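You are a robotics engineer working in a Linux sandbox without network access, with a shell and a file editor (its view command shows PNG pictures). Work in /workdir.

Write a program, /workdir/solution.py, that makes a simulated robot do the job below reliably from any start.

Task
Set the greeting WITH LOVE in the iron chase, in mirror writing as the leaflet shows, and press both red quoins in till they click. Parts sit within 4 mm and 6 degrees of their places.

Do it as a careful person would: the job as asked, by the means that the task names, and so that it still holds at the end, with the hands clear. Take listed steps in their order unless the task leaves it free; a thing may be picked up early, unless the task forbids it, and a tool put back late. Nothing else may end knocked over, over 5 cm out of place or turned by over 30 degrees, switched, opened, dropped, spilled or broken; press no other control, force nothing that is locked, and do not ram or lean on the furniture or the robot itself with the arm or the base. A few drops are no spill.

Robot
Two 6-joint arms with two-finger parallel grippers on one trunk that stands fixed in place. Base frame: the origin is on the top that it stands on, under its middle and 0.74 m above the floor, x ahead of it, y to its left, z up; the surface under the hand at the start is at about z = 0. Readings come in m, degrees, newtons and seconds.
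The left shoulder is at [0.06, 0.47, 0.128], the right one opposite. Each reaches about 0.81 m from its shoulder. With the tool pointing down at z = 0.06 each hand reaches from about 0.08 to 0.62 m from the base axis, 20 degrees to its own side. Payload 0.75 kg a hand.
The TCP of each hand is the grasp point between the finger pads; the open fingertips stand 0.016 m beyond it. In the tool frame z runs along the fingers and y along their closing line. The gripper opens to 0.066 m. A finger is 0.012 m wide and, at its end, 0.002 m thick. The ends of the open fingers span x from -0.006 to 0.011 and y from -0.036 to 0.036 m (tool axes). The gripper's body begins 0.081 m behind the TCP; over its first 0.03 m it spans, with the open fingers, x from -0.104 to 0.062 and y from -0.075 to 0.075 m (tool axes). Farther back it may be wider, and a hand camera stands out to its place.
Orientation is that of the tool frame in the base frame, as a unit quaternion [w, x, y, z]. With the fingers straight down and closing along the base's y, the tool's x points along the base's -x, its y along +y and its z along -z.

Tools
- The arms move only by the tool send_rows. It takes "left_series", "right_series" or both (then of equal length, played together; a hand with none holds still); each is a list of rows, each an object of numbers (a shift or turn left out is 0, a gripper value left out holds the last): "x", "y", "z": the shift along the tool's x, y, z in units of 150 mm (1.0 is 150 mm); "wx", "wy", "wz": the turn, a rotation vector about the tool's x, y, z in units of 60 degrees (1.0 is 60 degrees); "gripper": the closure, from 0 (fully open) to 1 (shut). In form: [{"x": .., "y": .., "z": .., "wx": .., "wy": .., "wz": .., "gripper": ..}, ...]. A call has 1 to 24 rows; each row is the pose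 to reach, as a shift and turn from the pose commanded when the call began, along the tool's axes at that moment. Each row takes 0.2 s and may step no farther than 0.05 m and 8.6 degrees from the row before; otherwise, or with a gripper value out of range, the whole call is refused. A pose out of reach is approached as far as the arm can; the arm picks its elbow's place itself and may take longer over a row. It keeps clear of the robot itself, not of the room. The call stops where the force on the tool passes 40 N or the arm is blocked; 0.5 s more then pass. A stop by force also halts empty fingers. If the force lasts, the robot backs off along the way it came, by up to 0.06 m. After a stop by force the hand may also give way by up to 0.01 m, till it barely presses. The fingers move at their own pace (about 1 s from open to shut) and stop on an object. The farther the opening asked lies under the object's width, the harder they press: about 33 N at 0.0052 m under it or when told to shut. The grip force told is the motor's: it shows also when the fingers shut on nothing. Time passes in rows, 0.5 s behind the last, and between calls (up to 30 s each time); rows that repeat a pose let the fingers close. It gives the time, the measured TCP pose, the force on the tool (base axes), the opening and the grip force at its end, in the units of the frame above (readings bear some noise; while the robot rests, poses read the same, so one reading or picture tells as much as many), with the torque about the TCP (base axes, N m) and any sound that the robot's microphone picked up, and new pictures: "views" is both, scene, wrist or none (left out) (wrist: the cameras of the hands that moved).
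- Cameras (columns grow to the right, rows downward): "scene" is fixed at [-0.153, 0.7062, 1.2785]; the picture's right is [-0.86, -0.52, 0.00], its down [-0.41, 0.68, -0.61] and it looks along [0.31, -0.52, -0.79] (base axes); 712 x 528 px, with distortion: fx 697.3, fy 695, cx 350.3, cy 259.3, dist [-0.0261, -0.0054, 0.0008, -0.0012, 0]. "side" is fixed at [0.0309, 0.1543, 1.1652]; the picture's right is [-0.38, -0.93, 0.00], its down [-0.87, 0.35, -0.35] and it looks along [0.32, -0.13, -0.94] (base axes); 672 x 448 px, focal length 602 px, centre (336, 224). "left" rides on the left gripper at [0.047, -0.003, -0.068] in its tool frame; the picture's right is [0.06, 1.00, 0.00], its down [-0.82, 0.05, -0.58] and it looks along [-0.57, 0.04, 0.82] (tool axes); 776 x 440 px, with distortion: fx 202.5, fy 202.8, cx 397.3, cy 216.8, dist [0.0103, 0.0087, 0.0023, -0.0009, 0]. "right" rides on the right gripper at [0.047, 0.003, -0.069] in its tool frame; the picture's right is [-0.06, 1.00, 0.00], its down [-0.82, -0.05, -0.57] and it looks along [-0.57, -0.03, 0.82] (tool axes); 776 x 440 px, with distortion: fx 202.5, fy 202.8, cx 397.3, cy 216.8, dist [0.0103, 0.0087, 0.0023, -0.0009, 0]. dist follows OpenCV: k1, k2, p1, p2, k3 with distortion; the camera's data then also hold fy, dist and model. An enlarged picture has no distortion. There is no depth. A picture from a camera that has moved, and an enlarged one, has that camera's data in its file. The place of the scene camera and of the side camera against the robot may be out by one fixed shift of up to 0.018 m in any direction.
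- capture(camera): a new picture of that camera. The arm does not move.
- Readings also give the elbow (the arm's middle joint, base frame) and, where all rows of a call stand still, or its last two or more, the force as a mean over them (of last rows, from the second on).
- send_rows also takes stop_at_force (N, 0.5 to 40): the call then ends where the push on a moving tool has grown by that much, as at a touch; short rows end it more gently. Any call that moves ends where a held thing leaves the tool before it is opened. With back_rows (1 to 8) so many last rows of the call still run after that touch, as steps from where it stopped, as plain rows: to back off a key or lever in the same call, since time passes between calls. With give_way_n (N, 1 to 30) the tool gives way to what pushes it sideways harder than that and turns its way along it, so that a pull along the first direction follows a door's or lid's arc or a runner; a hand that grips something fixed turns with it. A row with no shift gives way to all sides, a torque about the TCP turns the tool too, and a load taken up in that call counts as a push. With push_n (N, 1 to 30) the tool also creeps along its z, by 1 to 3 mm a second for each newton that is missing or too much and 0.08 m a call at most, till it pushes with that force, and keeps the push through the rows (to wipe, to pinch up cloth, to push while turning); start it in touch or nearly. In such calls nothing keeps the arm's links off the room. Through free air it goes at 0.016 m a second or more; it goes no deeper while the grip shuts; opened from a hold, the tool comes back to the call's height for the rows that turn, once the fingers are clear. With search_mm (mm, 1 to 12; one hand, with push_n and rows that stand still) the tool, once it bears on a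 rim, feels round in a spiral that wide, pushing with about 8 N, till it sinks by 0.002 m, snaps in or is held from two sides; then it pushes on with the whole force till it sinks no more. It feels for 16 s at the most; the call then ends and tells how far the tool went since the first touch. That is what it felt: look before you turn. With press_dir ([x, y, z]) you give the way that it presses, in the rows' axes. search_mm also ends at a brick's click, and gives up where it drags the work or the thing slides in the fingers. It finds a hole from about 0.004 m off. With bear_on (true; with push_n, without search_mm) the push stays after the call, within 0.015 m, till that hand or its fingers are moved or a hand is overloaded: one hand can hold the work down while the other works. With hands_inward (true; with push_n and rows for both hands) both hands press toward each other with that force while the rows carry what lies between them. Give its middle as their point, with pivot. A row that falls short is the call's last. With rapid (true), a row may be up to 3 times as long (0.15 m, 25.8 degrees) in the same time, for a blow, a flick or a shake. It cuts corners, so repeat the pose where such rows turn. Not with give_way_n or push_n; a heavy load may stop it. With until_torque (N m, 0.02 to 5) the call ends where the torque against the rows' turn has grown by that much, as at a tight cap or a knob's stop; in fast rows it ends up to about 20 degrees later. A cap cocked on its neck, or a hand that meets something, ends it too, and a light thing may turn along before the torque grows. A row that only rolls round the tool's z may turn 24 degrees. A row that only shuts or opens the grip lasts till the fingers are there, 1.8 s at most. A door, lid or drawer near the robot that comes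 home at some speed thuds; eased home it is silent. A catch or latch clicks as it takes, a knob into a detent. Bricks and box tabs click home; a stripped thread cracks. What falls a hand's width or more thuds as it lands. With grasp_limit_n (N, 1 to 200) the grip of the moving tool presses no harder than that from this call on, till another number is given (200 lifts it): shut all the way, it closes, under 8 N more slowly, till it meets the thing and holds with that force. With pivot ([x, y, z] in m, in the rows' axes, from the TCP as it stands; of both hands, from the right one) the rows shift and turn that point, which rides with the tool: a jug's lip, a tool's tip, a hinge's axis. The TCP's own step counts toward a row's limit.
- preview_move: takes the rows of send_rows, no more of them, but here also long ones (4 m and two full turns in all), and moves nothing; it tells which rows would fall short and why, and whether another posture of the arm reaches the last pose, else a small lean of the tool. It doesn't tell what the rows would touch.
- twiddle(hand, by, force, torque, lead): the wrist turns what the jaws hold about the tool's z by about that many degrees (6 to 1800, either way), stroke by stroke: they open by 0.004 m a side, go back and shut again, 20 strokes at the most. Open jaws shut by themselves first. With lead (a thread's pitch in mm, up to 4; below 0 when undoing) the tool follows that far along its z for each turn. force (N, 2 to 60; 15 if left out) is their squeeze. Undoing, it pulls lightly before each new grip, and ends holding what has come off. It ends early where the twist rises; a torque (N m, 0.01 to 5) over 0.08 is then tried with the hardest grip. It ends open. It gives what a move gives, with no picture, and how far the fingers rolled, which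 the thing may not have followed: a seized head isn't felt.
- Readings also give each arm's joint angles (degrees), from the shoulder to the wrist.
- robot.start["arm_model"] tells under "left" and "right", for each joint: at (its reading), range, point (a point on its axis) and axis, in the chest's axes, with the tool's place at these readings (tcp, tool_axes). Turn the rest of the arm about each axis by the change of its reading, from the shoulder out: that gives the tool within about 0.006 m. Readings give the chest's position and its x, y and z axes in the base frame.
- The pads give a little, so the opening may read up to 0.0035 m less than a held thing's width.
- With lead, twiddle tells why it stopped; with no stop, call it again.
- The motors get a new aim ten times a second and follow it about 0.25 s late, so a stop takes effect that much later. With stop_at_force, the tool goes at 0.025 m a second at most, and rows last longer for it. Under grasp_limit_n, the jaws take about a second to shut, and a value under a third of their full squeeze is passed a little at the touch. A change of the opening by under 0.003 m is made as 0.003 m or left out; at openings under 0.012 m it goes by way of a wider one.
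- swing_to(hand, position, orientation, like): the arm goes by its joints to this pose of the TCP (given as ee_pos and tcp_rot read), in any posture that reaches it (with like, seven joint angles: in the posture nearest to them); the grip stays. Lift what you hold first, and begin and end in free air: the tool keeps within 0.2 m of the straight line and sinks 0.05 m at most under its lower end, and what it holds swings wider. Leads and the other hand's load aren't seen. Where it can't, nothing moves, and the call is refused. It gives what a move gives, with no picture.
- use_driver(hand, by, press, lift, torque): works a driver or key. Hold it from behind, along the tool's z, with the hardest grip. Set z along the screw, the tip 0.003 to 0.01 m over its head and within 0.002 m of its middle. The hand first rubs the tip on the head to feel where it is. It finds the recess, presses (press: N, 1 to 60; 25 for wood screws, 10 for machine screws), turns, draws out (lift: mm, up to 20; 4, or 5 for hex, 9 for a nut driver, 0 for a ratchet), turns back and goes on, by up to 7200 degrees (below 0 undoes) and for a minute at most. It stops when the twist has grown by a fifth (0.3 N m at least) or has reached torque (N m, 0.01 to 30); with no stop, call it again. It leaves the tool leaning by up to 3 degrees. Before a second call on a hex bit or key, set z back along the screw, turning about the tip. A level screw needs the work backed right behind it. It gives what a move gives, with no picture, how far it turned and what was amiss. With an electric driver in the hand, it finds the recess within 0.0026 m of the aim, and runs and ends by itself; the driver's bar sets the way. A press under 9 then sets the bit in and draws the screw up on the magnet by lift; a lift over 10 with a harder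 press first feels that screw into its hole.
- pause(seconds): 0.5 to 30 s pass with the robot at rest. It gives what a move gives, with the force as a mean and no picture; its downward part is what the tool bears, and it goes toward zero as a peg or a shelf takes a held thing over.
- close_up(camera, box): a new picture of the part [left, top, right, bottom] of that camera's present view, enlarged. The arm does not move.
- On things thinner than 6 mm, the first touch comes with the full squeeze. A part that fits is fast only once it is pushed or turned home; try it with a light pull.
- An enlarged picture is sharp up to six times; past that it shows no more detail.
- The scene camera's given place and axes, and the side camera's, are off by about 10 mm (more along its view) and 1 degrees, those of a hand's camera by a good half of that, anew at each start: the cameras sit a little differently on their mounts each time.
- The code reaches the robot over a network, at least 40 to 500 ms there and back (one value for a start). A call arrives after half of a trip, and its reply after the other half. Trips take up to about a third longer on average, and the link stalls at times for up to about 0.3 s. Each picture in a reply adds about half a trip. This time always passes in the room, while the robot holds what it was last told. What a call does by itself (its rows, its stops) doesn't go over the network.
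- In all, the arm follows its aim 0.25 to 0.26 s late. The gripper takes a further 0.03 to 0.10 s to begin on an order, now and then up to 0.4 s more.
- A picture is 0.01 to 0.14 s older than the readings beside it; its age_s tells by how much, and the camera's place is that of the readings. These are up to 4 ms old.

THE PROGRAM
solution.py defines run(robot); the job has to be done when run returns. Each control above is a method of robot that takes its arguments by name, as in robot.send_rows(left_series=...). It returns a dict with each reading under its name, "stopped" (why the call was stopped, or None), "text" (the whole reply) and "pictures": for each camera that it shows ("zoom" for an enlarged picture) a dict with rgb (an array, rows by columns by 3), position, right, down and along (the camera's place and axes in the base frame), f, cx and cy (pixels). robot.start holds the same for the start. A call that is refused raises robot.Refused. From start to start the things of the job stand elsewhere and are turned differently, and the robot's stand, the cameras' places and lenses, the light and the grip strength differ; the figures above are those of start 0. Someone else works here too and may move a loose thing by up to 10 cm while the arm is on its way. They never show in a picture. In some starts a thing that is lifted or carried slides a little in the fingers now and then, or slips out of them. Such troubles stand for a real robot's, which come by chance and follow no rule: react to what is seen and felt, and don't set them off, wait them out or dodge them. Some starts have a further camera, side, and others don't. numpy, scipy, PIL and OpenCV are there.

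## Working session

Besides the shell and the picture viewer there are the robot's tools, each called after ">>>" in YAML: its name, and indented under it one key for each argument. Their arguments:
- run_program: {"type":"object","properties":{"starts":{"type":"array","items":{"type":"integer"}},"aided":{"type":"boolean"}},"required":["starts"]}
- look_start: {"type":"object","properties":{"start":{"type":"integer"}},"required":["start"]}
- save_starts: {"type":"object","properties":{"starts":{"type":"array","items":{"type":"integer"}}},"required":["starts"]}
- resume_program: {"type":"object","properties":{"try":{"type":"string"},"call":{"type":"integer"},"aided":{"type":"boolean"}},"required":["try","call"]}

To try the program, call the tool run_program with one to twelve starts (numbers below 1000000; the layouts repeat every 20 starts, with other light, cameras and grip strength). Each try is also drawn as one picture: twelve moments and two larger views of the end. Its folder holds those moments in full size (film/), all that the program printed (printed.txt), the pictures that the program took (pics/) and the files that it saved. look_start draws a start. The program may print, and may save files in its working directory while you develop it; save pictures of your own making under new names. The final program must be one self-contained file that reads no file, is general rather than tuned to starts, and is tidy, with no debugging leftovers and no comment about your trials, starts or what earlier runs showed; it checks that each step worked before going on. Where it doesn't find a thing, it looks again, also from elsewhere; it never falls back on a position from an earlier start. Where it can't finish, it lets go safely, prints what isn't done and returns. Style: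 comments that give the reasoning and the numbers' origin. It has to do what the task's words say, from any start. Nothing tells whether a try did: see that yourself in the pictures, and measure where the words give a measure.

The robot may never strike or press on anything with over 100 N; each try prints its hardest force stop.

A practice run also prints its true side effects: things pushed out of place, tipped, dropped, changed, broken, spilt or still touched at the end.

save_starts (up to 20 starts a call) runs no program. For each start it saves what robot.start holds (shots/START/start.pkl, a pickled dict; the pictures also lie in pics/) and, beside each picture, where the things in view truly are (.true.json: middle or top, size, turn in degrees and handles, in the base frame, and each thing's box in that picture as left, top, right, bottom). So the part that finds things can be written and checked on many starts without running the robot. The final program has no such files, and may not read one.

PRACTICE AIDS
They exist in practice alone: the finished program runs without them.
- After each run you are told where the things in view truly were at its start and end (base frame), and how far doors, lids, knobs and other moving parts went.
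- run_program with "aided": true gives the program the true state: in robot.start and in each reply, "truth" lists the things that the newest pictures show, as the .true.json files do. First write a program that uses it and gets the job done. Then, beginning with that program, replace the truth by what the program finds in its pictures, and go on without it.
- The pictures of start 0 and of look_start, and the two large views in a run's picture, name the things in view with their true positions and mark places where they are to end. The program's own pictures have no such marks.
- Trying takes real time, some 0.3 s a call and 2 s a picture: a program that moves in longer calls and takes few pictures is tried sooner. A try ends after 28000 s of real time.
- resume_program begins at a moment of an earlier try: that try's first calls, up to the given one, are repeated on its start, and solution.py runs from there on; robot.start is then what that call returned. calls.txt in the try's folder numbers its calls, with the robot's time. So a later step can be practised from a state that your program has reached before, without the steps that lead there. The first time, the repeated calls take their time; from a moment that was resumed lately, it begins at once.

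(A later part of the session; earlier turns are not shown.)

```bash
cd /workdir; cat src/p6_table.py
```

```text
# ---------------------------------------------------------------- the table

def finger_skin():
    """Points on the +y finger when shut, dense near the tip where room is tight."""
    points = []
    for z in (16, 13, 10, 7, 4, 0, -5, -11, -20, -35, -52, -70):
        row = [np.interp(-z, -FINGER[:, 0], column) for column in FINGER.T]
        points += [(x, y, z) for y, *span in (row[1:4], row[4:]) for x in np.linspace(*span, 4)]
    return np.array(points)


FINGER_SKIN = finger_skin()
# Rail, camera, housing and wrist, in tool axes; the task gives their overall spans.
BODY_SKIN = np.concatenate([box_skin(low, high, 28) for low, high in (
    ((-24, -75, -100), (24, 75, -72)), ((24, -24, -110), (64, 24, -66)),
    ((-116, -24, -140), (-24, 24, -90)), ((-42, -42, -230), (42, 42, -100)))])


def hand_skin(opening):
    finger = FINGER_SKIN + opening / 2 * Y
    return np.r_[finger, finger * (1, -1, 1), BODY_SKIN]


def room(points, boxes):
    """The least gap between the points and the boxes (frame, low, high); below 0 if inside."""
    least = np.inf
    for frame, low, high in boxes:
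        local = (points - frame[:3, 3]) @ frame[:3, :3]
        least = min(least, np.maximum(low - local, local - high).max(1).min())
    return least


def outside(point, frame, low, high):
    """The same for one point, seen from above."""
    local = apply(inv(frame), point)
    return np.maximum(low - local, local - high)[:2].max()


def slab(height):
    return pose(), np.array([-900, -1200, -100]), np.array([1200, 900, height])


def marks_show(view, chase):
    """How red the picture is where the chase, in this pose, has its marks."""
    return np.nansum(redness(view.warmth_at(apply(chase, MARKS))))


def shows_mat(view, thing):
    """Whether the view has bare mat where most of the thing should be."""
    return (np.abs(view.warmth_at((thing.corners() + thing.middle()) / 2)) < 0.17).mean() > 0.7


def greenery(views):
    """Cells of 4 mm, and their places, that show the mat in any of the views."""
    green = False
    for view in views:
        logs, valid, places = overhead(view, MAT_TOP, 4, WORKSPACE)
        green = green | valid & (np.abs(view.warmth(logs)) < 0.17)
    return np.uint8(green), places


class Thing:
    def __init__(self, shape, frame, score):
        self.shape, self.frame, self.score = shape, frame, score
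        self.slot = None        # where it is set, once it is
        self.fresh = False      # whether the hand has just measured it from right above

    def corners(self):
        return apply(self.frame, self.shape.corners)

    def middle(self):
        return apply(self.frame, self.shape.middle)

    def overlaps(self, other):
        """Whether either one's middle lies in the other, give or take the error of a far view."""
        margin = 12 if self.shape is other.shape else 5
        return any(room(a.middle()[None], [(b.frame, b.shape.low, b.shape.high)]) < margin
                   for a, b in ((self, other), (other, self)))


# The part of the table that the right arm can reach, and (radius, bearing) from its
# shoulder of the spots from which the hand camera sees all of that.
WORKSPACE = np.array([[20, -680], [660, 200]])
TILES = [(210, 35), (360, 60), (510, 55), (640, 52), (500, 8), (360, 12), (230, -10)]
# Distance, spin, lean and sideways lean of the views that tell the arm's errors apart.
TOUR = [(260, 0, 0, 0), (200, 50, 22, 0), (190, 100, 0, 24), (200, 150, -18, 0), (170, 90, 0, 0),
        (200, 20, 0, -24), (190, -40, -20, 10), (170, -90, 0, 0), (200, -100, 24, -14), (210, -150, 0, 18)]
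CARRY = 58      # the height at which the lowest point of hand and load crosses the table


class Table:
    """What lies where, how the hand gets across without touching it, and the looking."""

    def __init__(self, arm):
        self.arm, self.signs = arm, SignFinder()
        self.things, self.chase, self.mat, self.ready = [], None, None, False
        self.green, self.last_seen = None, {}       # the map of bare mat; where lost parts were
        self.held = self.hold = None        # the thing in the fingers, and its pose in tool axes
        foot = arm.foot
        # The arm's eight-sided foot and its column, and the camera mast at the origin.
        self.fixtures = [(pose(foot, turn(k * 45 * DEG * Z)), np.array([-98, -41, 0]), np.array([98, 41, 20]))
                         for k in range(4)]
        self.fixtures += [(pose(foot), np.array([-55, -55, 0]), np.array([55, 55, 175])),
                          (pose(), np.array([-55, -55, 0]), np.array([55, 55, 900])), slab(0)]

    def obstacles(self, but=None):
        boxes = self.fixtures + [(thing.frame, thing.shape.low, thing.shape.high)
                                 for thing in self.things if thing is not but and thing is not self.held]
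        if self.chase is not None:
            boxes.append((self.chase, CHASE.low, CHASE.high * (1, 1, 0) + FLOOR * Z))
            for side in (-1, 1):
                for inner in ((END, -SIDE, 0), (-END, SIDE, 0)):
                    ends = np.array([inner, CHASE.high]) * (side, side, 1)
                    boxes.append((self.chase, ends.min(0), ends.max(0)))
        return boxes

    def covers(self, but=None):
        """What may hide edges of the chase."""
        if self.held:
            self.held.frame = self.arm.tool() @ self.hold
        return [thing.corners() for thing in self.things if thing is not but]

    # Getting about

    def travel(self, goal, opening=None):
        postures = self.way_to(goal)
        if postures is None:
            raise Trouble('no free way')
        self.arm.drive(postures, opening=opening)

    def way_to(self, goal):
        """Postures along the first route to a pose in free air that keeps 15 mm off everything."""
        arm = self.arm
        skin = hand_skin(66)
        if self.held:
            skin = np.r_[skin, apply(self.hold, self.held.shape.corners)]
        # Things may have been moved unseen, so count the whole table as 40 mm high.
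        boxes = self.obstacles() + [slab(40)]
        ends = [arm.tool(), goal]
        end_rooms = [room(apply(end, skin), boxes) for end in ends]

        def spare(q):
            tool = arm.tool(q)
            needed = [gap - 3 + 0.2 * norm((tool - end)[:3, 3]) for gap, end in zip(end_rooms, ends)]
            return room(apply(tool, skin), boxes) - min(15, *needed)

        best = (-12, None)
        for route in self.routes(*ends, skin):
            postures = [q for q in map(arm.solve, route) if q is not None] + [arm.posture(goal)]
            path = arm.path(postures)
            least = min(map(spare, path))
            if least > best[0] and arm.allows(path):
                best = least, postures
                if least >= 0:
                    break
        return best[1]

    def routes(self, start, goal, skin):
        """Waypoints to try: none, over the top, and through the open middle of the table."""
        def raised(tool, height):
            return pose(max(0, height - apply(tool, skin)[:, 2].min()) * Z) @ tool

        yield []
        for height in (CARRY, 85, 140, 220):
            first, last = raised(start, height), raised(goal, height)
            yield [first, last]
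            yield [first, self.inward(first), self.inward(last), last]
            yield [self.inward(first), self.inward(last)]
            # A leaning hand needs much room to roll, and has most out over the mat.
            hub = self.arm.foot + turn(35 * DEG * Z) @ (330, 0, max(first[2, 3], last[2, 3]))
            yield [first, pose(hub, first[:3, :3]), pose(hub, last[:3, :3]), last]

    def inward(self, tool):
        """The pose moved into the ring round the shoulder where the arm is least hampered."""
        out = (tool[:3, 3] - self.arm.foot) * (1, 1, 0)
        return pose(unit(out) * np.clip(norm(out), 270, 380) - out) @ tool

    def berth(self, points):
        """Roughly how far points stay outside the zone that the robot keeps clear round its foot."""
        return norm(points - self.arm.foot, axis=1).min() - 130     # from previews, good to 15 mm

    def permits(self, *tools, spare=5):
        """Ask the robot whether it goes to these poses, with some room to spare towards its foot."""
        tools = [pose(spare * unit(self.arm.foot - tool[:3, 3])) @ tool for tool in tools]
        postures = list(map(self.arm.solve, tools))
        way = [q for q in map(self.arm.solve, map(self.inward, (self.arm.tool(), tools[0]))) if q is not None]
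        return all(q is not None for q in postures) and self.arm.allows(self.arm.path(way + postures))

    def lifted(self, tool, height):
        """The pose raised by the height; near the ends of the reach, at a slant towards its middle."""
        easier = unit((self.inward(tool) - tool)[:3, 3])
        goals = [pose(height * (Z + slant * easier)) @ tool for slant in (0, 0.3, 0.6, 1)]
        goals = [goal for goal in goals + [tool @ pose(-height * Z)] if self.arm.solve(goal) is not None]
        return next(filter(self.permits, goals), goals[-1] if goals else tool)

    def look(self, point, distance, points=None, turned=False, facing=Z):
        """A picture of the point, if possible from the way it is facing; None if the hand has no room."""
        boxes = self.obstacles()
        spins = (0, 60, -60, 120, -120, 165)
        for way, lean, spin in itertools.product((facing, Z), (0, -20, 20), spins[::-1] if turned else spins):
            out, left, up = way @ turn(np.arctan2(*(point - self.arm.foot)[1::-1]) * Z)
            tool = viewpoint(self.arm, point, distance, spin * DEG, lean * DEG - np.arctan2(out, up), -np.arcsin(left))
            if tool is not None and room(apply(tool, hand_skin(66)), boxes) > 25 and self.permits(tool):
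                self.travel(tool, 66)
                return photograph(self.arm, points)
        return None

    def look_over(self, tiles):
        views = [self.look(self.arm.foot + turn(bearing * DEG * Z) @ (radius, 0, 25), 340) for radius, bearing in tiles]
        return [view for view in views if view]

    def look_at_chase(self, turned=False, part=0 * X):
        """A picture of the chase, aimed at a part of it."""
        view = self.look(apply(self.chase, part + 20 * Z), 240, apply(self.chase, CHASE.corners), turned)
        if not view:
            raise Trouble('the chase is out of reach')
        return view

    # Finding things

    def explore(self):
        """The first survey, which also calibrates the arm against the chase."""
        arm = self.arm
        self.chase, arm.errors = None, np.zeros_like(arm.errors)
        views = self.look_over(TILES)
        tints = np.concatenate([np.log(view.rgb[::4, ::4] + 4.0).reshape(-1, 3) @ WARM for view in views])
        arm.mat_tint = np.median(tints[tints < -0.25])      # nothing else is this green
        self.find_mat(views)
        frame, view, information = self.find_chase(views)
        sightings = [(view.q, inv(view.camera()) @ frame, information)]
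        self.chase, misfit = calibrate(arm, sightings, frame)
        for distance, *angles in TOUR:
            tool = viewpoint(arm, self.chase[:3, 3] + 10 * Z, distance, *np.array(angles) * DEG)
            if tool is None or room(apply(tool, hand_skin(66)), self.obstacles()) < 25 or not self.permits(tool):
                continue
            self.travel(tool)
            view = photograph(arm, apply(self.chase, CHASE.corners), 16)
            # Until the wrist's errors are known, the chase may show 20 mm from where it is expected.
            fits = [fit(view, CHASE, self.chase @ pose(14 * shift), (15, 15, 10, 0.06, 0.06, 0.1),
                        (16, 10, 6, 3, 1.4, 0.8, 0.5)) for shift in (0 * X, X, -X, Y, -Y)]
            frame, share, information = max(fits, key=lambda entry: entry[1])
            if share > 0.55:
                sightings.append((view.q, inv(view.camera()) @ frame, information))
                self.chase, misfit = calibrate(arm, sightings, self.chase)
            LOG('tour', share, misfit)
        while misfit > 1.6 and len(sightings) > 7:      # leave out the view that agrees least
            sightings = min((sightings[:k] + sightings[k + 1:] for k in range(len(sightings))),
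                            key=lambda rest: calibrate(arm, rest, self.chase)[1])
            self.chase, misfit = calibrate(arm, sightings, self.chase)
        if len(sightings) < 7 or misfit > 2.5:
            raise Trouble('the views of the chase do not agree')
        self.find_mat(views)
        self.take_stock(views)
        self.ready = True
        LOG('explored', [(t.shape.name, round(float(t.score), 2)) for t in self.things])

    def survey(self):
        """Look over everything anew, since things are not where they were thought to be."""
        views = self.look_over(TILES)
        self.things = [thing for thing in self.things if thing.slot]
        self.shift_chase(self.find_chase(views)[0])
        if not self.track_chase(self.look_at_chase()):
            raise Trouble('the chase is not found')
        return views

    def find_mat(self, views):
        """The mat's rectangle, and the leaflet that leans back from just beyond its far edge."""
        green, places = greenery(views)
        _, labels, stats, _ = cv2.connectedComponentsWithStats(cv2.morphologyEx(green, cv2.MORPH_OPEN, np.ones((3, 3))))
        cells = places[labels == 1 + stats[1:, cv2.CC_STAT_AREA].argmax()]
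        yaw = ((cv2.minAreaRect(np.float32(cells[:, :2]))[2] + 45) % 90 - 45) * DEG
        frame = pose(rotation=turn(yaw * Z))
        low, high = np.percentile(apply(inv(frame), cells), (0.3, 99.7), axis=0)
        low[2] = 0
        leaflet = frame @ pose((high[0] + 8, (low[1] + high[1]) / 2, 0), turn(17 * DEG * Y))
        self.mat = frame, low, high
        self.fixtures[7:] = [self.mat, (leaflet, np.array([0, -220, -20]), np.array([150, 220, 320]))]

    def off_mat(self, point):
        """How far a point lies beyond the mat's edge; below 0 on the mat."""
        return outside(point, *self.mat)

    def in_chase(self, point):
        return outside(point, self.chase, CHASE.low, CHASE.high) < 0

    def ground(self, spot):
        """The height of what a thing at this spot most likely rests on."""
        return MAT_TOP + FLOOR + 2 if self.in_chase(spot) else MAT_TOP if self.off_mat(spot) < 0 else 0

    def find_quoin(self, view, spot):
        return find_quoin(view, spot, self.ground(spot))

    def find_chase(self, views):
        """(pose, view, information) of the chase; its red marks tell which way round it lies."""
        guesses = [(score, guess, view) for view in views
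                   for score, guess in slab_guesses(view, CHASE, IRON_WARMTH, 22, WORKSPACE)]
        # Once it holds much type, it is found more surely by that.
        inside = [thing for thing in self.things if thing.slot]
        places = {thing.shape: thing.slot.place for thing in inside if not thing.shape.symmetric}
        guesses += [(score, frame @ inv(places[block]), view) for view in views if places
                    for score, frame, block in self.signs.find(view, WORKSPACE) if block in places]
        fits = []
        for _, guess, view in sorted(guesses, key=lambda entry: -entry[0])[:4]:
            for reaches in ((10, 6, 3), (3, 1.4, 0.8)):
                guess = max((guess, guess @ HALF_TURN), key=lambda frame: marks_show(view, frame))
                covers = [apply(guess @ thing.slot.place, thing.shape.corners) for thing in inside]
                guess, share, information = fit(view, CHASE, guess, (20, 20, 15, 0.08, 0.08, 0.15), reaches, covers)
            if marks_show(view, guess) > 0.5:
                fits.append((share, guess, view, information))
        share, *found = max(fits, key=lambda entry: entry[0], default=[0])
        if share < 0.3:
            raise Trouble('the chase is not found')
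        return found

    def take_stock(self, views):
        """Note all that the views show, then search them harder for the blocks still missing."""
        self.green = greenery(views)
        for view in views:
            self.note(view, WORKSPACE)
        for view in views:
            missing = [block for block in BLOCKS.values() if all(thing.shape is not block for thing in self.things)]
            self.enter_all(self.seek(view, WORKSPACE, missing), False)

    def seek(self, view, window, shapes):
        """The blocks among these shapes that the view shows, even if tilted or fallen over."""
        blocks = [shape for shape in shapes if isinstance(shape, Block)]
        spots = [spot for spot in ink_spots(view, window) if not self.foreign(spot)] if blocks else []
        fits = [(block, *self.signs.askew(view, spot, block)) for spot in spots for block in blocks]
        # So many attitudes are tried that chance likenesses score a little higher.
        return [Thing(block, frame, score) for block, score, frame in fits if score > FOUND + 0.05]

    def seek_bare(self, view, window, block):
        """The block by its body alone; that scores low, so that any sign seen there overrules it."""
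        covers = [thing.corners() for thing in self.things if thing.shape is not block]
        fits = [find_bare(view, spot, block, self.ground(spot)) for spot in wood_spots(view, window, covers)
                if not self.foreign(spot) and norm(spot - view.camera()[:3, 3]) < 330]
        return [Thing(block, frame, score / 2) for score, frame in fits if score > 0.85]

    def note(self, view, window, wanted=(), close=False):
        """Enter and return the things that a view shows. A close view overrules earlier ones."""
        seen = [Thing(block, frame, score) for score, frame, block in self.signs.find(view, window)
                if not self.foreign(frame[:3, 3] + 22 * Z)]
        seen += self.seek(view, window, wanted)
        for old in [thing for thing in seen + self.things if close and thing.shape in wanted]:
            if isinstance(old.shape, Block) and not old.slot:
                score, frame = settle(view, old.shape, old.frame, NEARLY_KNOWN)
                seen += [Thing(old.shape, frame, score)] * int(score > FOUND + 0.05)
        for score, guess in [] if close else self.bar_guesses(view, window)[:1]:
            if all(score > bar.score and not bar.slot for bar in self.things if bar.shape is BAR):
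                seen.append(Thing(BAR, guess, score))
        found = self.enter_all(seen, close)
        fits = [self.find_quoin(view, spot) for spot in red_spots(view, window)
                if not self.foreign(spot) and not self.explains_red(spot, view)]
        found += self.enter_all([Thing(QUOIN, frame, score) for score, frame in fits if score > QUOIN.least], close)
        for block in wanted:
            if isinstance(block, Block) and all(new.shape is not block for new in seen):
                found += self.enter_all(self.seek_bare(view, window, block), close)
        self.things = [thing for thing in self.things if thing in found or thing.slot or not shows_mat(view, thing)]
        return found

    def bar_guesses(self, view, window):
        return [(score, guess) for score, guess in slab_guesses(view, BAR, BAR_WARMTH, 26, window)
                if not self.foreign(apply(guess, BAR.size * Z))]

    def foreign(self, spot):
        """Whether a spot belongs to the leaflet, or to the other kit to the left of the mat."""
        frame, _, high = self.mat
        return room(spot[None], self.fixtures[-1:]) < 5 or apply(inv(frame), spot)[1] > high[1] + 45

    def explains_red(self, spot, view):
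        """Whether a red patch is a sign, a mark or a set quoin."""
        eye = view.camera()[:3, 3]
        known = [thing.middle() + 8 * Z for thing in self.things
                 if thing.slot or thing.shape.name in ('heart', 'hexagon')]
        quoins = [thing.middle() for thing in self.things if thing.shape is QUOIN]
        known += [mark for mark in apply(self.chase, MARKS)
                  if all(norm((mark - quoin)[:2]) > 15 for quoin in quoins)]
        beside = [norm(np.cross(point - eye, unit(spot - eye))) for point in known]
        return min(beside, default=np.inf) < 15

    def enter_all(self, seen, close):
        """Enter what one view shows; where its findings overlap, only the best of them."""
        best = [new for new in seen if not any(other.score > new.score and other.overlaps(new) for other in seen)]
        return [self.enter(new, close) for new in sorted(best, key=lambda new: new.score)]

    def enter(self, new, close):
        """Two things can't share a place: what is set stays, else the better seen one."""
        rivals = [old for old in self.things if old.overlaps(new)]
        if any(old.slot or old.shape is not new.shape and old.score > new.score for old in rivals):
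            return None
        thing = next((old for old in rivals if old.shape is new.shape), new)
        if close or new.score > thing.score:
            thing.frame, thing.score = new.frame, new.score
        # There is one bar and one of each block, and chance likenesses score under 0.85.
        sole = new.shape is BAR or close and new.score > 0.85 and new.shape is not QUOIN
        self.things = [old for old in self.things
                       if old not in rivals and (old.slot or not sole or old.shape is not new.shape)] + [thing]
        return thing

    def forget(self, thing):
        self.things = [other for other in self.things if other is not thing]

    def loose(self, shape):
        """The best seen thing of this shape that is not set yet, or None."""
        return max((thing for thing in self.things if thing.shape is shape and not thing.slot),
                   key=lambda thing: thing.score, default=None)

    def search_plan(self, last):
        """(spot, facing) to look at: from all sides where a part was last, then everywhere."""
        frame, low, high = self.mat
        spots = [apply(frame, (x, y, 25)) for x in np.linspace(low[0] - 50, high[0] - 20, 4)
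                 for y in np.linspace(low[1] + 10, high[1], 5)]
        if last is None:
            return [(spot, Z) for spot in spots]
        last = last * (1, 1, 0) + 25 * Z
        sides = [turn(k * 90 * DEG * Z) @ unit(Z - X) for k in range(4)]
        return ([(last, facing) for facing in [Z] + sides]
                + [(spot, Z) for spot in sorted(spots, key=lambda spot: norm(spot - last))])

    def locate(self, shape):
        """Find a loose part: where it was last seen, or else on a search that starts there."""
        plan, refuted = None, []
        while True:
            thing = self.loose(shape)
            if thing and thing.fresh:
                thing.fresh = False
                return thing
            if thing:
                place = thing.middle()
                if sum(norm(place - other) < 25 for other in refuted) < 3 and self.inspect(thing):
                    return thing
                self.forget(thing)
                refuted.append(place)
                self.last_seen[shape] = refuted[0]
                continue
            if plan is None:
                plan = self.search_plan(self.last_seen.get(shape))
            if not plan:
                raise Trouble('it is not found')
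            spot, facing = plan.pop(0)
            view = self.look(spot, 260, facing=facing)
            if view:
                self.note(view, WORKSPACE, [shape])

    def inspect(self, thing):
        """Measure a thing and its neighbours from close by. False if it is not there."""
        for turned in (False, True):
            point = thing.middle()
            near = np.r_[thing.corners(), point + corners((-55, -55, 0), (55, 55, 0))]
            steep = isinstance(thing.shape, Block) and tilt_of(thing.frame) > 30 * DEG
            view = self.look(point, 250 if thing.shape is BAR else 185, near, turned,
                             unit(Z + steep * thing.frame[:3, 2] * (1, 1, 0)))
            if not view:
                return False
            found = self.note(view, around(point, 110), [thing.shape], close=True)
            LOG('inspect', thing.shape.name, point, thing in found, thing.score, round(tilt_of(thing.frame) / DEG))
            if thing not in self.things:
                return False
            if self.measure_bar(thing, view) if thing.shape is BAR else thing in found:
                return True
        return False

    def measure_bar(self, bar, view):
        """Needs both ends in view. A narrow bar's slope is hard to see, so it counts as level."""
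        for score, guess in self.bar_guesses(view, around(bar.middle(), 150)):
            share, frame = refit(view, BAR, guess, (20, 8, 12, 0.003, 0.003, 0.1), wide=(10, 6))
            LOG('bar fit', score, share)
            # A shaded strip of the table may look like it, but not of its size at a likely height.
            if score > 0.7 and share > BAR.least and -4 < frame[2, 3] - self.ground(frame[:3, 3]) < 25:
                bar.frame, bar.score = frame, score
                return True
        return False

    def track_chase(self, view):
        """Correct the chase's pose, and that of all that is set in it, from a close view."""
        frame, share, _ = fit(view, CHASE, self.chase, (4, 4, 3, 0.01, 0.01, 0.03),
                              (6, 3, 1.4, 0.8, 0.5), self.covers())
        if share < 0.45:
            return False
        self.shift_chase(frame)
        return True

    def shift_chase(self, frame):
        for thing in self.things:
            if thing.slot:
                thing.frame = frame @ inv(self.chase) @ thing.frame
        self.chase = frame

    def free_spots(self, near):
        """Places within easy reach that showed 35 mm of bare mat all round, the nearest first."""
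        green, places = self.green
        green = cv2.medianBlur(green, 3)
        for corners_now in [thing.corners() for thing in self.things if thing is not self.held] \
                + [apply(self.chase, CHASE.corners)]:
            cv2.fillConvexPoly(green, cv2.convexHull(np.int32((corners_now[:, :2] - WORKSPACE[0]) / 4)), 0)
        radius = norm(places[..., :2] - self.arm.foot[:2], axis=2)
        bare = cv2.distanceTransform(green, cv2.DIST_L2, 5) * 4
        bare[(radius < 230) | (radius > 520)] = 0
        # A short carry counts as well as room: 10 mm of way are worth 1 mm of room, up to 50.
        way = norm(places - near, axis=2) + norm(places - self.chase[:3, 3], axis=2)
        merit = np.float32((bare > 34) * (np.minimum(bare, 50) + 200 - way / 10))
        return [places[cell] for cell in peaks(merit, 0, 10)[:4]]
```

```bash
cd /workdir; cat src/p1_geo.py src/p2_arm.py src/p3_view.py
```

```text
"""Set WITH LOVE in the iron chase and press both quoins home.

The right arm does all the work and its hand camera all the looking. Lengths are in
mm and angles in radians; a pose is a 4 x 4 matrix in the base frame.
"""
import itertools

import cv2
import numpy as np
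from scipy.optimize import least_squares
from scipy.spatial.transform import Rotation

DEG = np.pi / 180
X, Y, Z = np.eye(3)
DOWN = np.diag([-1.0, 1.0, -1.0])   # tool axes with the fingers straight down
inv = np.linalg.inv
norm = np.linalg.norm


class Trouble(Exception):
    """A step did not work out; the message says which."""


# ---------------------------------------------------------------- geometry

def turn(vector):
    return cv2.Rodrigues(np.asarray(vector, float))[0]


def turn_of(rotation):
    return Rotation.from_matrix(rotation).as_rotvec()


def pose(place=(0, 0, 0), rotation=np.eye(3)):
    result = np.eye(4)
    result[:3, :3], result[:3, 3] = rotation, place
    return result


def twist(six):
    """The pose made of a shift and a rotation vector."""
    return pose(six[:3], turn(six[3:]))


def twist_of(frame):
    return np.r_[frame[:3, 3], turn_of(frame[:3, :3])]


def apply(frame, points):
    return np.asarray(points, float) @ frame[:3, :3].T + frame[:3, 3]


def unit(vector):
    return vector / (norm(vector, axis=-1, keepdims=True) + 1e-12)


def squared_up(columns):
    """The rotation nearest to three rounded axes."""
    u, _, v = np.linalg.svd(np.column_stack(columns))
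    return u @ v


def wrapped(angle):
    return (angle + np.pi) % (2 * np.pi) - np.pi


def yaw_of(frame):
    return np.arctan2(frame[1, 0], frame[0, 0])


def tilt_of(frame):
    return np.arccos(np.clip(frame[2, 2], -1, 1))


def nearest_axis(vector):
    return np.sign(vector) * np.eye(3)[np.abs(vector).argmax()]


def sighted(eye, points, level):
    """Where the lines from the eye through the points meet a level plane."""
    return eye + (points - eye) * (level - eye[2]) / (points[..., 2:] - eye[2])


def corners(low, high):
    return np.array(list(itertools.product(*zip(low, high))), float)


def box_skin(low, high, spacing):
    ticks = [np.linspace(a, b, int((b - a) / spacing) + 2) for a, b in zip(low, high)]
    points = np.array(list(itertools.product(*ticks)))
    return points[((points == low) | (points == high)).any(1)]


# ---------------------------------------------------------------- the arm

JOINTS = [0, 1, 3, 4, 5, 6]     # of the seven readings, the third is a dummy
# Rows stay well inside the 50 mm and 8.6 degrees allowed, as friction leads come on top.
ROW_SHIFT, ROW_TURN = 32.0, 6.3 * DEG
# First guesses, from slow command ramps: half of each joint's dead band, and its sag for each N m.
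DEAD_BAND = np.array([0.32, 0.58, 0.38, 0.16, 0.16, 0.24]) * DEG
SAG = np.array([0, -0.13, -0.13, -0.33, -0.2, 0]) * DEG
STIFFNESS = np.array([43, 265, 227, 78, 37, 10.4]) * 1000     # N mm a radian, from pressing on the table
FINGERTIP = np.array([3.3, 0, 16])      # in tool axes: middle of the line on which the tips grip


class Arm:
    """The right arm: its kinematics, their calibration, and moves that beat friction.

    Three poses differ: the commanded one, the one read from the motors (joints q) and
    the true one. Callers deal in true poses only.
    """

    def __init__(self, robot):
        self.robot = robot
        start = robot.start
        model = start['arm_model']['right']
        chest = np.array(start['chest position']) * 1000
        points = np.array(model['point'])[JOINTS] * 1000 + chest
        tool = pose(np.array(model['tcp']) * 1000 + chest, squared_up(model['tool_axes']))
        self.shoulder, self.foot = points[1], points[1] * (1, 1, 0)
        self.upper, self.fore = norm(points[2] - points[1]), norm(points[4] - points[2])
        self.hand = norm(tool[:3, 3] - points[4])
        # The upper arm is cranked: the elbow stands ahead of the shoulder's reading.
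        at = np.array(model['at'])[JOINTS] * DEG
        elbow = (points[2] - points[1]) @ turn(at[0] * Z)
        self.crank = np.arctan2(elbow[0], elbow[2]) - at[1]
        self.limits = np.array(model['range'])[JOINTS] * DEG
        self.told_mount = inv(tool) @ camera_pose(start['pictures']['right'])
        self.errors = np.zeros(21)      # joint offsets, camera mount, give under load, footing
        # Per joint, command minus reading = [1, load, direction] . friction: a Kalman filter.
        self.friction = np.c_[np.zeros(6), SAG, DEAD_BAND]
        self.doubt = np.array([np.diag([0.25, 0.08, 0.12]) ** 2 * DEG ** 2] * 6)
        self.mat_tint = -0.5            # log red over green of the mat in this hand's camera
        self.clicks = 0                 # catches heard to take, less those heard to let go
        self.take(start)
        self.command, self.in_step = self.chain(self.q)[0], False

    def chain(self, q):
        """Tool pose, joint axes and joint places for the joint angles q."""
        waist = turn(q[0] * Z)
        elbow = self.shoulder + waist @ turn((q[1] + self.crank) * Y)[:, 2] * self.upper
        fore = waist @ turn((q[1] + q[2]) * Y)
        wrist = elbow + fore[:, 2] * self.fore
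        rolled = fore @ turn(q[3] * Z)
        hand = rolled @ turn(q[4] * Y) @ turn(q[5] * Z)
        axes = np.array([Z, waist[:, 1], waist[:, 1], fore[:, 2], rolled[:, 1], hand[:, 2]])
        places = np.array([self.shoulder, self.shoulder, elbow, wrist, wrist, wrist])
        return pose(wrist + hand[:, 2] * self.hand, hand), axes, places

    def joints(self, tool):
        """Joint angles for a tool pose, elbow up and wrist unflipped; None if too far."""
        wrist = tool[:3, 3] - tool[:3, 2] * self.hand - self.shoulder
        span = norm(wrist)
        bend = (span ** 2 - self.upper ** 2 - self.fore ** 2) / (2 * self.upper * self.fore)
        if abs(bend) >= 1:
            return None
        bend = np.arccos(bend)
        upper = (np.arctan2(np.hypot(*wrist[:2]), wrist[2])
                 - np.arctan2(self.fore * np.sin(bend), self.upper + self.fore * np.cos(bend)))
        waist = np.arctan2(wrist[1], wrist[0])
        rest = (turn(waist * Z) @ turn((upper + bend) * Y)).T @ tool[:3, :3]
        return np.array([waist, upper - self.crank, bend + self.crank,
                         np.arctan2(rest[1, 2], rest[0, 2]), np.arccos(np.clip(rest[2, 2], -1, 1)),
                         np.arctan2(rest[2, 1], -rest[2, 0])])

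    def load(self, q):
        """Gravity's torque on each joint in N m, from rough masses of the three links."""
        tool, axes, places = self.chain(q)
        masses = ((1, 0.8, (places[1] + places[2]) / 2), (2, 0.9, (places[2] + places[3]) / 2),
                  (5, 1.0, apply(tool, (-15, 0, -115))))
        torque = np.zeros(6)
        for last, kilos, centre in masses:
            lever = (centre - places[:last + 1]) / 1000
            torque[:last + 1] += kilos * 9.81 * (axes[:last + 1, 1] * lever[:, 0]
                                                 - axes[:last + 1, 0] * lever[:, 1])
        return torque

    def misreading(self, q):
        return self.errors[:6] + self.errors[12:18] * self.load(q)

    def tool(self, q=None):
        q = self.q if q is None else q
        return self.footing() @ self.chain(q + self.misreading(q))[0]

    def footing(self):
        """How the arm's foot stands askew, and above its told height."""
        return pose(self.foot + self.errors[20] * Z, turn(np.r_[self.errors[18:20], 0])) @ pose(-self.foot)

    def mount(self):
        return self.told_mount @ twist(self.errors[6:12])

    def solve(self, tool, slack=0.0):
        """The readings at which the tool truly has this pose; None if it is out of range."""
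        q = self.joints(inv(self.footing()) @ tool)
        if q is None:
            return None
        q = wrapped(q - self.misreading(q - self.misreading(q)))
        # How far it stays inside the limits, from the stretched elbow and from the straight wrist.
        margins = np.r_[q - self.limits[:, 0], self.limits[:, 1] - q, q[2] - self.crank - 11 * DEG,
                        q[4] - 9 * DEG, 78 * DEG - abs(q[3])]
        return q if margins.min() > 3 * DEG - slack else None

    def jacobian(self, q, point):
        _, axes, places = self.chain(q)
        return np.r_[np.cross(axes, point - places).T, axes.T]

    def take(self, reply):
        """Note a reply's readings; the position refines the coarser joint angles."""
        self.reply = reply
        heard = reply['text'].partition('heard:')[2]
        self.clicks += heard.count('snap') + heard.count('click') - heard.count('pop')
        q = np.array(reply['right_joint angles'])[JOINTS] * DEG
        place = self.chain(q)[0][:3, 3]
        slope = self.jacobian(q, place)[:3]
        miss = np.array(reply['right_ee_pos']) * 1000 - place
        self.q = q + slope.T @ np.linalg.solve(slope @ slope.T + 100 ** 2 * np.eye(3), miss)
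        self.opening = reply['right_gripper_width'] * 1000

    def lead(self, q, direction=np.zeros(6)):
        """How far the command must lie past q for the joints to get there."""
        return (self.friction * np.c_[np.ones(6), self.load(q), direction]).sum(1)

    def learn(self, q, direction, seen):
        """Update the friction model with the command-minus-reading seen after a free move."""
        features = np.c_[np.ones(6), self.load(q), direction]
        for j in np.flatnonzero(np.abs(direction) == 1):
            self.doubt[j, 0, 0] += (0.025 * DEG) ** 2     # the offset wanders with posture
            spread = self.doubt[j] @ features[j]
            gain = spread / (features[j] @ spread + (0.13 * DEG) ** 2)
            miss = seen[j] - features[j] @ self.friction[j]
            self.friction[j] += gain * np.clip(miss, -0.5 * DEG, 0.5 * DEG)
            self.doubt[j] -= np.outer(gain, spread)

    def keep_in_step(self):
        """Rows are relative to the command, so where that is unknown, pin it down by an absolute move."""
        if self.in_step:
            return
        goal = self.chain(self.q + self.lead(self.q))[0]
        x, y, z, w = Rotation.from_matrix(goal[:3, :3]).as_quat()
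        self.take(self.robot.swing_to(hand='right', position=list(goal[:3, 3] / 1000),
                                      orientation=[w, x, y, z],
                                      like=list(self.reply['right_joint angles'])))
        self.command, self.in_step = goal, True

    def rows(self, commands, opening=None):
        """Rows for a series of commands; their turns run on smoothly past half a circle."""
        rows, spin = [], np.zeros(3)
        for command in commands:
            shift, short = np.split(twist_of(inv(self.command) @ command), 2)
            spin = min(short, short - 2 * np.pi * unit(short), key=lambda vector: norm(vector - spin))
            rows.append(dict(zip(('x', 'y', 'z', 'wx', 'wy', 'wz'), np.r_[shift / 150, spin / (60 * DEG)].tolist())))
        return rows if opening is None else [dict(row, gripper=closure(opening)) for row in rows]

    def allows(self, path):
        """Whether the robot would follow these postures, for it keeps a wide berth round itself."""
        # Near a full circle a row's turn loses its meaning, so the preview ends before that.
        path = list(itertools.takewhile(lambda q: abs(q[5] - q[0] - self.q[5] + self.q[0]) < 280 * DEG, path))
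        rows = self.rows([self.chain(q + self.lead(q))[0] for q in path[::-(len(path) // 24 + 1)][::-1]])
        return 'fall short' not in self.robot.preview_move(right_series=rows)['text']

    def play(self, aims, opening=None):
        """Send joint aims as rows."""
        commands = [self.chain(aim)[0] for aim in aims]
        while commands:
            # 20 rows keep a call's whole turn under half a circle.
            batch, commands = commands[:20], commands[20:]
            self.take(self.robot.send_rows(right_series=self.rows(batch, opening)))
            self.command = batch[-1]
            if self.reply['stopped'] or 'out of reach' in self.reply['text']:
                self.command, self.in_step = self.chain(self.q + self.lead(self.q))[0], False
                raise Trouble('the arm stopped: ' + (self.reply['stopped'] or 'out of reach'))

    def between(self, start, end, pace):
        """Postures from start to end, a row apart, that keep the TCP on a straight line."""
        first, last = (self.chain(q)[0][:3, 3] for q in (start, end))
        count = int(norm(last - first) / pace) + 1
        while True:
            path = [start]
            for share in np.arange(1, count) / count:
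                q = start + share * (end - start)
                exact = self.joints(pose(first + share * (last - first), self.chain(q)[0][:3, :3]))
                usable = exact is not None and np.abs(wrapped(exact - q)).max() < 40 * DEG
                path.append(q + wrapped(exact - q) if usable else q)
            poses = [self.chain(q)[0] for q in path + [end]]
            steps = np.array([twist_of(inv(a) @ b) for a, b in zip(poses, poses[1:])])
            excess = max(norm(steps[:, :3], axis=1).max() / ROW_SHIFT,
                         norm(steps[:, 3:], axis=1).max() / ROW_TURN)
            if excess <= 1:
                return path[1:] + [end]
            if count > 300:
                raise Trouble('no smooth path')
            count = int(count * excess) + 1

    def path(self, postures, pace=ROW_SHIFT):
        path = [self.q]
        for q in postures:
            path += self.between(path[-1], q, pace)
        return path

    def drive(self, postures, pace=ROW_SHIFT, opening=None, free=True):
        """Pass through the postures, leading each joint by its dead band.

        At the end the command goes back to the middle of the band, which stops the creep.
        """
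        path = self.path(postures, pace)
        aims = []
        for before, q in zip(path, path[1:]):
            direction = np.clip((q - before) / (0.02 * DEG), -1, 1)
            aims.append(q + self.lead(q, direction))
        self.play(aims + [aims[-1]] * 2 + [q + self.lead(q)], opening)
        if free and self.in_step:
            self.learn(self.q, direction, aims[-1] - self.q)

    def posture(self, tool, force=(0, 0, 0)):
        """The aim that holds the tool at this pose while its tips push with the force (N)."""
        q = self.solve(tool, slack=2.5 * DEG)       # plans keep this in hand for later corrections
        if q is None:
            raise Trouble('a pose is out of reach')
        return q + self.jacobian(q, apply(tool, FINGERTIP))[:3].T @ force / STIFFNESS

    def move(self, *goals, **options):
        self.drive([self.posture(goal) for goal in goals], **options)

    def trim(self, goal, within, point=FINGERTIP):
        """Bring a point of the tool, and the tool's roll, accurately to the goal pose.

        The two middle wrist joints slip in jumps of 0.4 degrees (1.4 mm at the tips), so
        they stay put unless they are far out, and the other four make up for them.
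        Any correction may overshoot, so the tolerance widens from one to the next.
        """
        for tolerance in within * np.array([1, 1, 1.3, 2, 2.5]):
            now = self.tool()
            miss = np.r_[apply(goal, point) - apply(now, point), turn_of(goal[:3, :3] @ now[:3, :3].T)]
            slope = self.jacobian(self.q, apply(now, point))
            change = np.linalg.solve(slope, miss)
            active = np.abs(change) > np.array([0, 0, 0, 0.8, 0.8, 0.2]) * DEG
            if norm(miss[:3]) < tolerance and (tolerance > 1.5 * within or not active[3:].any()):
                break
            weights = np.r_[1, 1, 1, [10] * 3]
            change = np.zeros(6)
            change[active] = np.linalg.lstsq(slope[:, active] * weights[:, None], miss * weights, rcond=None)[0]
            self.drive([self.q + change])

    def set_opening(self, opening):
        self.take(self.robot.send_rows(right_series=[{'gripper': closure(opening)}] * 3))


def closure(opening):
    return float(np.clip(1 - opening / 66, 0, 1))


def camera_pose(picture):
    return pose(np.array(picture['position']) * 1000,
                squared_up([picture['right'], picture['down'], picture['along']]))


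# ---------------------------------------------------------------- pictures

# Cross-sections of one finger in tool axes, from the task's figures and the hand camera's
# pictures: z, then for the inner and the outer face its y from the pad's tip and its range of x.
FINGER = np.array([[16, 0, -2, 8.3, 1.6, -2, 8.3], [0, 1.5, -9, 11.5, 10, -7, 9.5],
                   [-35, 5, -23, 21, 29, -18, 13], [-70, 5, -30, 28, 32, -26, 18]], float)
CLEAR_RAY = unit(np.array([-0.08, 0, 1]))   # in tool axes: the camera's view past the fingers


def finger_corners(opening, side):
    return np.array([(x, side * (opening / 2 + y), row[0]) for row in FINGER
                     for y, *span in (row[1:4], row[4:]) for x in span])


class View:
    """An enlarged picture of the hand camera, with the arm's posture at that moment."""

    def __init__(self, arm, picture):
        self.arm, self.q, self.opening = arm, arm.q, arm.opening
        self.f, self.centre = picture['f'], np.array([picture['cx'], picture['cy']])
        self.rgb = cv2.GaussianBlur(picture['rgb'], (0, 0), 0.8)
        self.height, self.width = self.rgb.shape[:2]

    def camera(self):
        return self.arm.tool(self.q) @ self.arm.mount()

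    def warmth(self, logs):
        return logs @ WARM - self.arm.mat_tint

    def warmth_at(self, points):
        """The warmth at points of the base frame; not a number where they are out of sight."""
        pixels = self.pixels(apply(inv(self.camera()), [points]))
        warmth = self.warmth(np.log(self.sample(self.rgb, pixels) + 4.0))
        return np.where(self.sample(self.clear(), pixels) > 0, warmth, np.nan)[0]

    def pixels(self, points):
        """Where points given in the camera's axes show."""
        return points[..., :2] / np.maximum(points[..., 2:], 1.0) * self.f + self.centre

    def sample(self, image, pixels):
        return cv2.remap(image, pixels.astype(np.float32), None, cv2.INTER_LINEAR,
                         borderMode=cv2.BORDER_REPLICATE)

    def clear(self, covers=()):
        """Mask of what neither the fingers nor the convex covers (base frame) hide."""
        mask = np.zeros((self.height, self.width), np.uint8)
        mask[3:-3, 3:-3] = 1
        to_camera = inv(self.camera())
        solids = [apply(to_camera, cover) for cover in covers]
        solids += [apply(inv(self.arm.mount()), finger_corners(self.opening, side)) for side in (-1, 1)]
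        for solid in solids:
            if solid[:, 2].max() > 1:
                hull = cv2.convexHull(np.clip(self.pixels(solid), -2e4, 2e4).astype(np.int32))
                cv2.fillConvexPoly(mask, hull, 0)
                cv2.polylines(mask, [hull], True, 0, int(self.f / 60) + 1)   # half a degree of margin
        return mask


def photograph(arm, points=None, margin=8):
    """Enlarge the part of the view that holds the points, or the strip beside the fingers."""
    whole = arm.robot.start['pictures']['right']
    size = np.array(whole['rgb'].shape[1::-1])
    low, high = size * (0.245, 0), size * (0.76, 0.515)
    if points is not None:
        seen = apply(inv(arm.tool() @ arm.mount()), points)
        pixels = seen[:, :2] / np.maximum(seen[:, 2:], 1.0) * whole['f'] + (whole['cx'], whole['cy'])
        # Farther down and out, the picture shows little but the gripper.
        low, high = np.clip([pixels.min(0) - margin, pixels.max(0) + margin], size * (0.19, 0), size * (0.81, 0.62))
        # Keep the picture's shape, and no more than the six times that stay sharp.
        half = size / 2 * max(((high - low) / size).max(), 1 / 6)
        middle = np.clip((low + high) / 2, half, size - half)
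        low, high = middle - half, middle + half
    reply = arm.robot.close_up(camera='right', box=[int(v) for v in np.r_[low, high]])
    return View(arm, reply['pictures']['zoom'])


def viewpoint(arm, point, distance, spin=0.0, lean=0.0, side=0.0):
    """A tool pose that has the point in clear view; it leans out as far as reach demands."""
    bearing = np.arctan2(*(point - arm.shoulder)[1::-1])
    seen = arm.mount()[:3, 3] + distance * CLEAR_RAY
    for more in np.arange(0, 50, 5) * DEG:
        axes = turn(bearing * Z) @ turn(-(lean + more) * Y) @ turn(side * X) @ DOWN @ turn(spin * Z)
        tool = pose(point - axes @ seen, axes)
        q = arm.solve(tool)
        if q is not None and q[2] > 45 * DEG:
            return tool
    return None
```

```bash
cd /workdir; sed -n 1,140p runs/030_start17/log.txt | cut -c1-200; ls runs/030_start17 runs/030_start17/film
```

```text
[33] tour 0.92 0.27
[37] tour 0.96 0.28
[41] tour 0.79 0.35
[45] tour 0.88 0.35
[49] tour 0.89 0.39
[53] tour 0.97 0.41
[57] tour 0.77 0.44
[61] tour 0.87 0.53
[65] tour 0.88 0.55
[69] tour 0.91 0.56
[69] explored [('I', 0.96), ('V', 0.97), ('K', 0.98), ('O', 0.97), ('heart', 0.98), ('W', 0.98), ('bar', 0.92), ('N', 0.95), ('T', 0.98), ('hexagon', 0.97), ('H', 0.98), ('F', 0.98), ('L', 0.98), ('qu
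[74] inspect bar [ 473.  -200.    20.5] False 0.92 0
[74] bar fit 0.92 0.84
[78] take bar [0. 1. 0.] 0 [0.  0.  4.5] 38.0 0.87 [ 0.04  0.28 -0.11  0.07 -0.   -0.11]
[79]    truth in chase [ 126.1 -164.4   14. ] yaw -145.0 tilt 0 mine [ 124.49 -165.16   13.93] 35 0 chase [0.27, -0.219, 0.017] 55.0
[88] down [-0.28  0.22 -1.51] [3.9, 3.2, -1.0]
[89] gripped 22.8 24.0 [-0.27 -0.2  -1.51  0.13 -0.12 -0.13]
[98] chase [-0.31  0.18  0.36  0.03 -0.15  0.08]
[99] held 0.97 [ 0.   -0.05 -1.65 -0.03  0.08 -0.43]
[99]    truth in chase [-1.15  1.64 45.  ] yaw -180.0 tilt 14 mine [-0.84  1.31 45.7 ] 0 14 chase [0.27, -0.219, 0.017] 55.0
[105] in [-0.07 -0.73 -0.54  0.25  0.04 -0.28] [1.9, 5.5, 1.1]
[113] bar fit 0.77 0.94
[113] bar [-0.27 -0.36 -0.12  0.01  0.04 -0.17]
[113] TROUBLE it does not lie in its place
[121] inspect bar [ 267.8  -214.35   21.3 ] False 0.92 0
[121] bar fit 0.78 0.92
[121] bar fit 0.34 0.56
[126] inspect bar [ 267.8  -214.35   21.3 ] False 0.92 0
[126] bar fit 0.76 0.96
[126] bar fit 0.31 0.58
[135] inspect bar [ 272.  -209.    20.5] False 0.79 0
[135] bar fit 0.75 0.91
[140] inspect bar [ 272.  -209.    20.5] False 0.79 0
[140] bar fit 0.72 0.97
[140] bar fit 0.31 0.56
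[149] inspect bar [ 266.  -212.    20.5] False 0.78 0
[149] bar fit 0.75 0.92
[154] inspect bar [ 266.  -212.    20.5] False 0.78 0
[154] bar fit 0.75 0.96
[154] bar fit 0.35 0.58
[211] inspect bar [ 554.  -161.    20.5] False 0.41 0
[211] bar fit 0.32 0.38
[216] inspect bar [ 554.  -161.    20.5] False 0.41 0
[216] bar fit 0.4 0.77
[225] inspect bar [ 323.  -500.    20.5] False 0.58 0
[225] bar fit 0.54 0.78
[225] bar fit 0.52 0.85
[230] inspect bar [ 323.  -500.    20.5] False 0.58 0
[230] bar fit 0.59 0.86
[230] bar fit 0.59 0.82
[244] inspect bar [260.   85.   20.5] False 0.57 0
[244] bar fit 0.74 0.7
[249] inspect bar [260.   85.   20.5] False 0.57 0
[249] bar fit 0.7 0.77
[261] inspect bar [ 434.  -497.    20.5] False 0.64 0
[261] bar fit 0.48 0.82
[266] inspect bar [ 434.  -497.    20.5] False 0.64 0
[266] bar fit 0.56 0.92
[275] inspect bar [467.   82.   20.5] False 0.54 0
[275] bar fit 0.74 0.8
[290] TROUBLE no way to take hold of it
[326] inspect bar [ 269.  -212.    20.5] False 0.75 0
[326] bar fit 0.76 0.94
[331] inspect bar [ 269.  -212.    20.5] False 0.75 0
[331] bar fit 0.75 0.97
[331] bar fit 0.31 0.56
[340] inspect bar [ 272.  -209.    20.5] False 0.78 0
[340] bar fit 0.76 0.93
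[345] inspect bar [ 272.  -209.    20.5] False 0.78 0
[345] bar fit 0.72 0.95
[354] inspect bar [ 266.  -212.    20.5] False 0.77 0
[354] bar fit 0.74 0.9
[359] inspect bar [ 266.  -212.    20.5] False 0.77 0
[359] bar fit 0.76 0.96
[359] bar fit 0.37 0.6
[420] inspect bar [ 380.  -497.    20.5] False 0.59 0
[420] bar fit 0.57 0.85
[425] inspect bar [ 380.  -497.    20.5] False 0.59 0
[425] bar fit 0.56 0.88
[443] inspect bar [ 257.  -500.    20.5] False 0.53 0
[443] bar fit 0.65 0.76
[448] inspect bar [ 257.  -500.    20.5] False 0.53 0
[448] bar fit 0.51 0.77
[448] bar fit 0.49 0.65
[457] inspect bar [ 434.  -497.    20.5] False 0.68 0
[457] bar fit 0.53 0.85
[462] inspect bar [ 434.  -497.    20.5] False 0.68 0
[462] bar fit 0.56 0.97
[462] bar fit 0.56 0.92
[471] inspect bar [467.   82.   20.5] False 0.56 0
[471] bar fit 0.73 0.81
[488] TROUBLE no way to take hold of it
[496] inspect bar [449.37  88.06  22.88] False 0.73 0
[508] inspect bar [419.   94.   20.5] False 0.63 0
[508] bar fit 0.62 0.75
[513] inspect bar [419.   94.   20.5] False 0.63 0
[513] bar fit 0.71 0.77
[532] inspect bar [344.   97.   20.5] False 0.59 0
[532] bar fit 0.62 0.74
[537] inspect bar [344.   97.   20.5] False 0.59 0
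[537] bar fit 0.7 0.9
[558] inspect bar [488.   85.   20.5] False 0.54 0
[558] bar fit 0.76 0.84
[566] TROUBLE no way to take hold of it
[574] inspect bar [453.02  91.54  16.16] False 0.76 0
[574] bar fit 0.71 0.76
[589] TROUBLE no way to take hold of it
[625] inspect bar [ 269.  -212.    20.5] False 0.77 0
[625] bar fit 0.75 0.87
[630] inspect bar [ 269.  -212.    20.5] False 0.77 0
[630] bar fit 0.75 0.96
[630] bar fit 0.35 0.55
[639] inspect bar [ 272.  -209.    20.5] False 0.78 0
[639] bar fit 0.75 0.94
[639] bar fit 0.32 0.68
[644] inspect bar [ 272.  -209.    20.5] False 0.78 0
[644] bar fit 0.71 0.95
[644] bar fit 0.31 0.62
[653] inspect bar [ 266.  -212.    20.5] False 0.78 0
[653] bar fit 0.74 0.92
[653] bar fit 0.31 0.61
[658] inspect bar [ 266.  -212.    20.5] False 0.78 0
[658] bar fit 0.76 0.97
[658] bar fit 0.37 0.57
[719] inspect bar [ 380.  -497.    20.5] False 0.58 0
[719] bar fit 0.51 0.88
[724] inspect bar [ 380.  -497.    20.5] False 0.58 0
[724] bar fit 0.55 0.88
[746] inspect bar [ 434.  -497.    20.5] False 0.7 0
[746] bar fit 0.5 0.83
[746] bar fit 0.42 0.83
[751] inspect bar [ 434.  -497.    20.5] False 0.7 0
[751] bar fit 0.55 0.94
[751] bar fit 0.55 0.94
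[760] inspect bar [467.   82.   20.5] False 0.55 0
[760] bar fit 0.73 0.77
[775] TROUBLE no way to take hold of it
[783] inspect quoin [ 209.96 -249.24   27.65] False 0.63 0
[788] inspect quoin [ 209.96 -249.24   27.65] False 0.63 0
[793] inspect bar [442.61  86.93  23.87] False 0.73 0
runs/030_start17:
calls.txt
data.pkl
film
film.png
log.txt
pics
printed.txt
solution.py

runs/030_start17/film:
00_0s.png
01_47s.png
02_101s.png
03_185s.png
04_297s.png
05_458s.png
06_670s.png
07_828s.png
08_1025s.png
09_1335s.png
10_1652s.png
11_1950s.png
```

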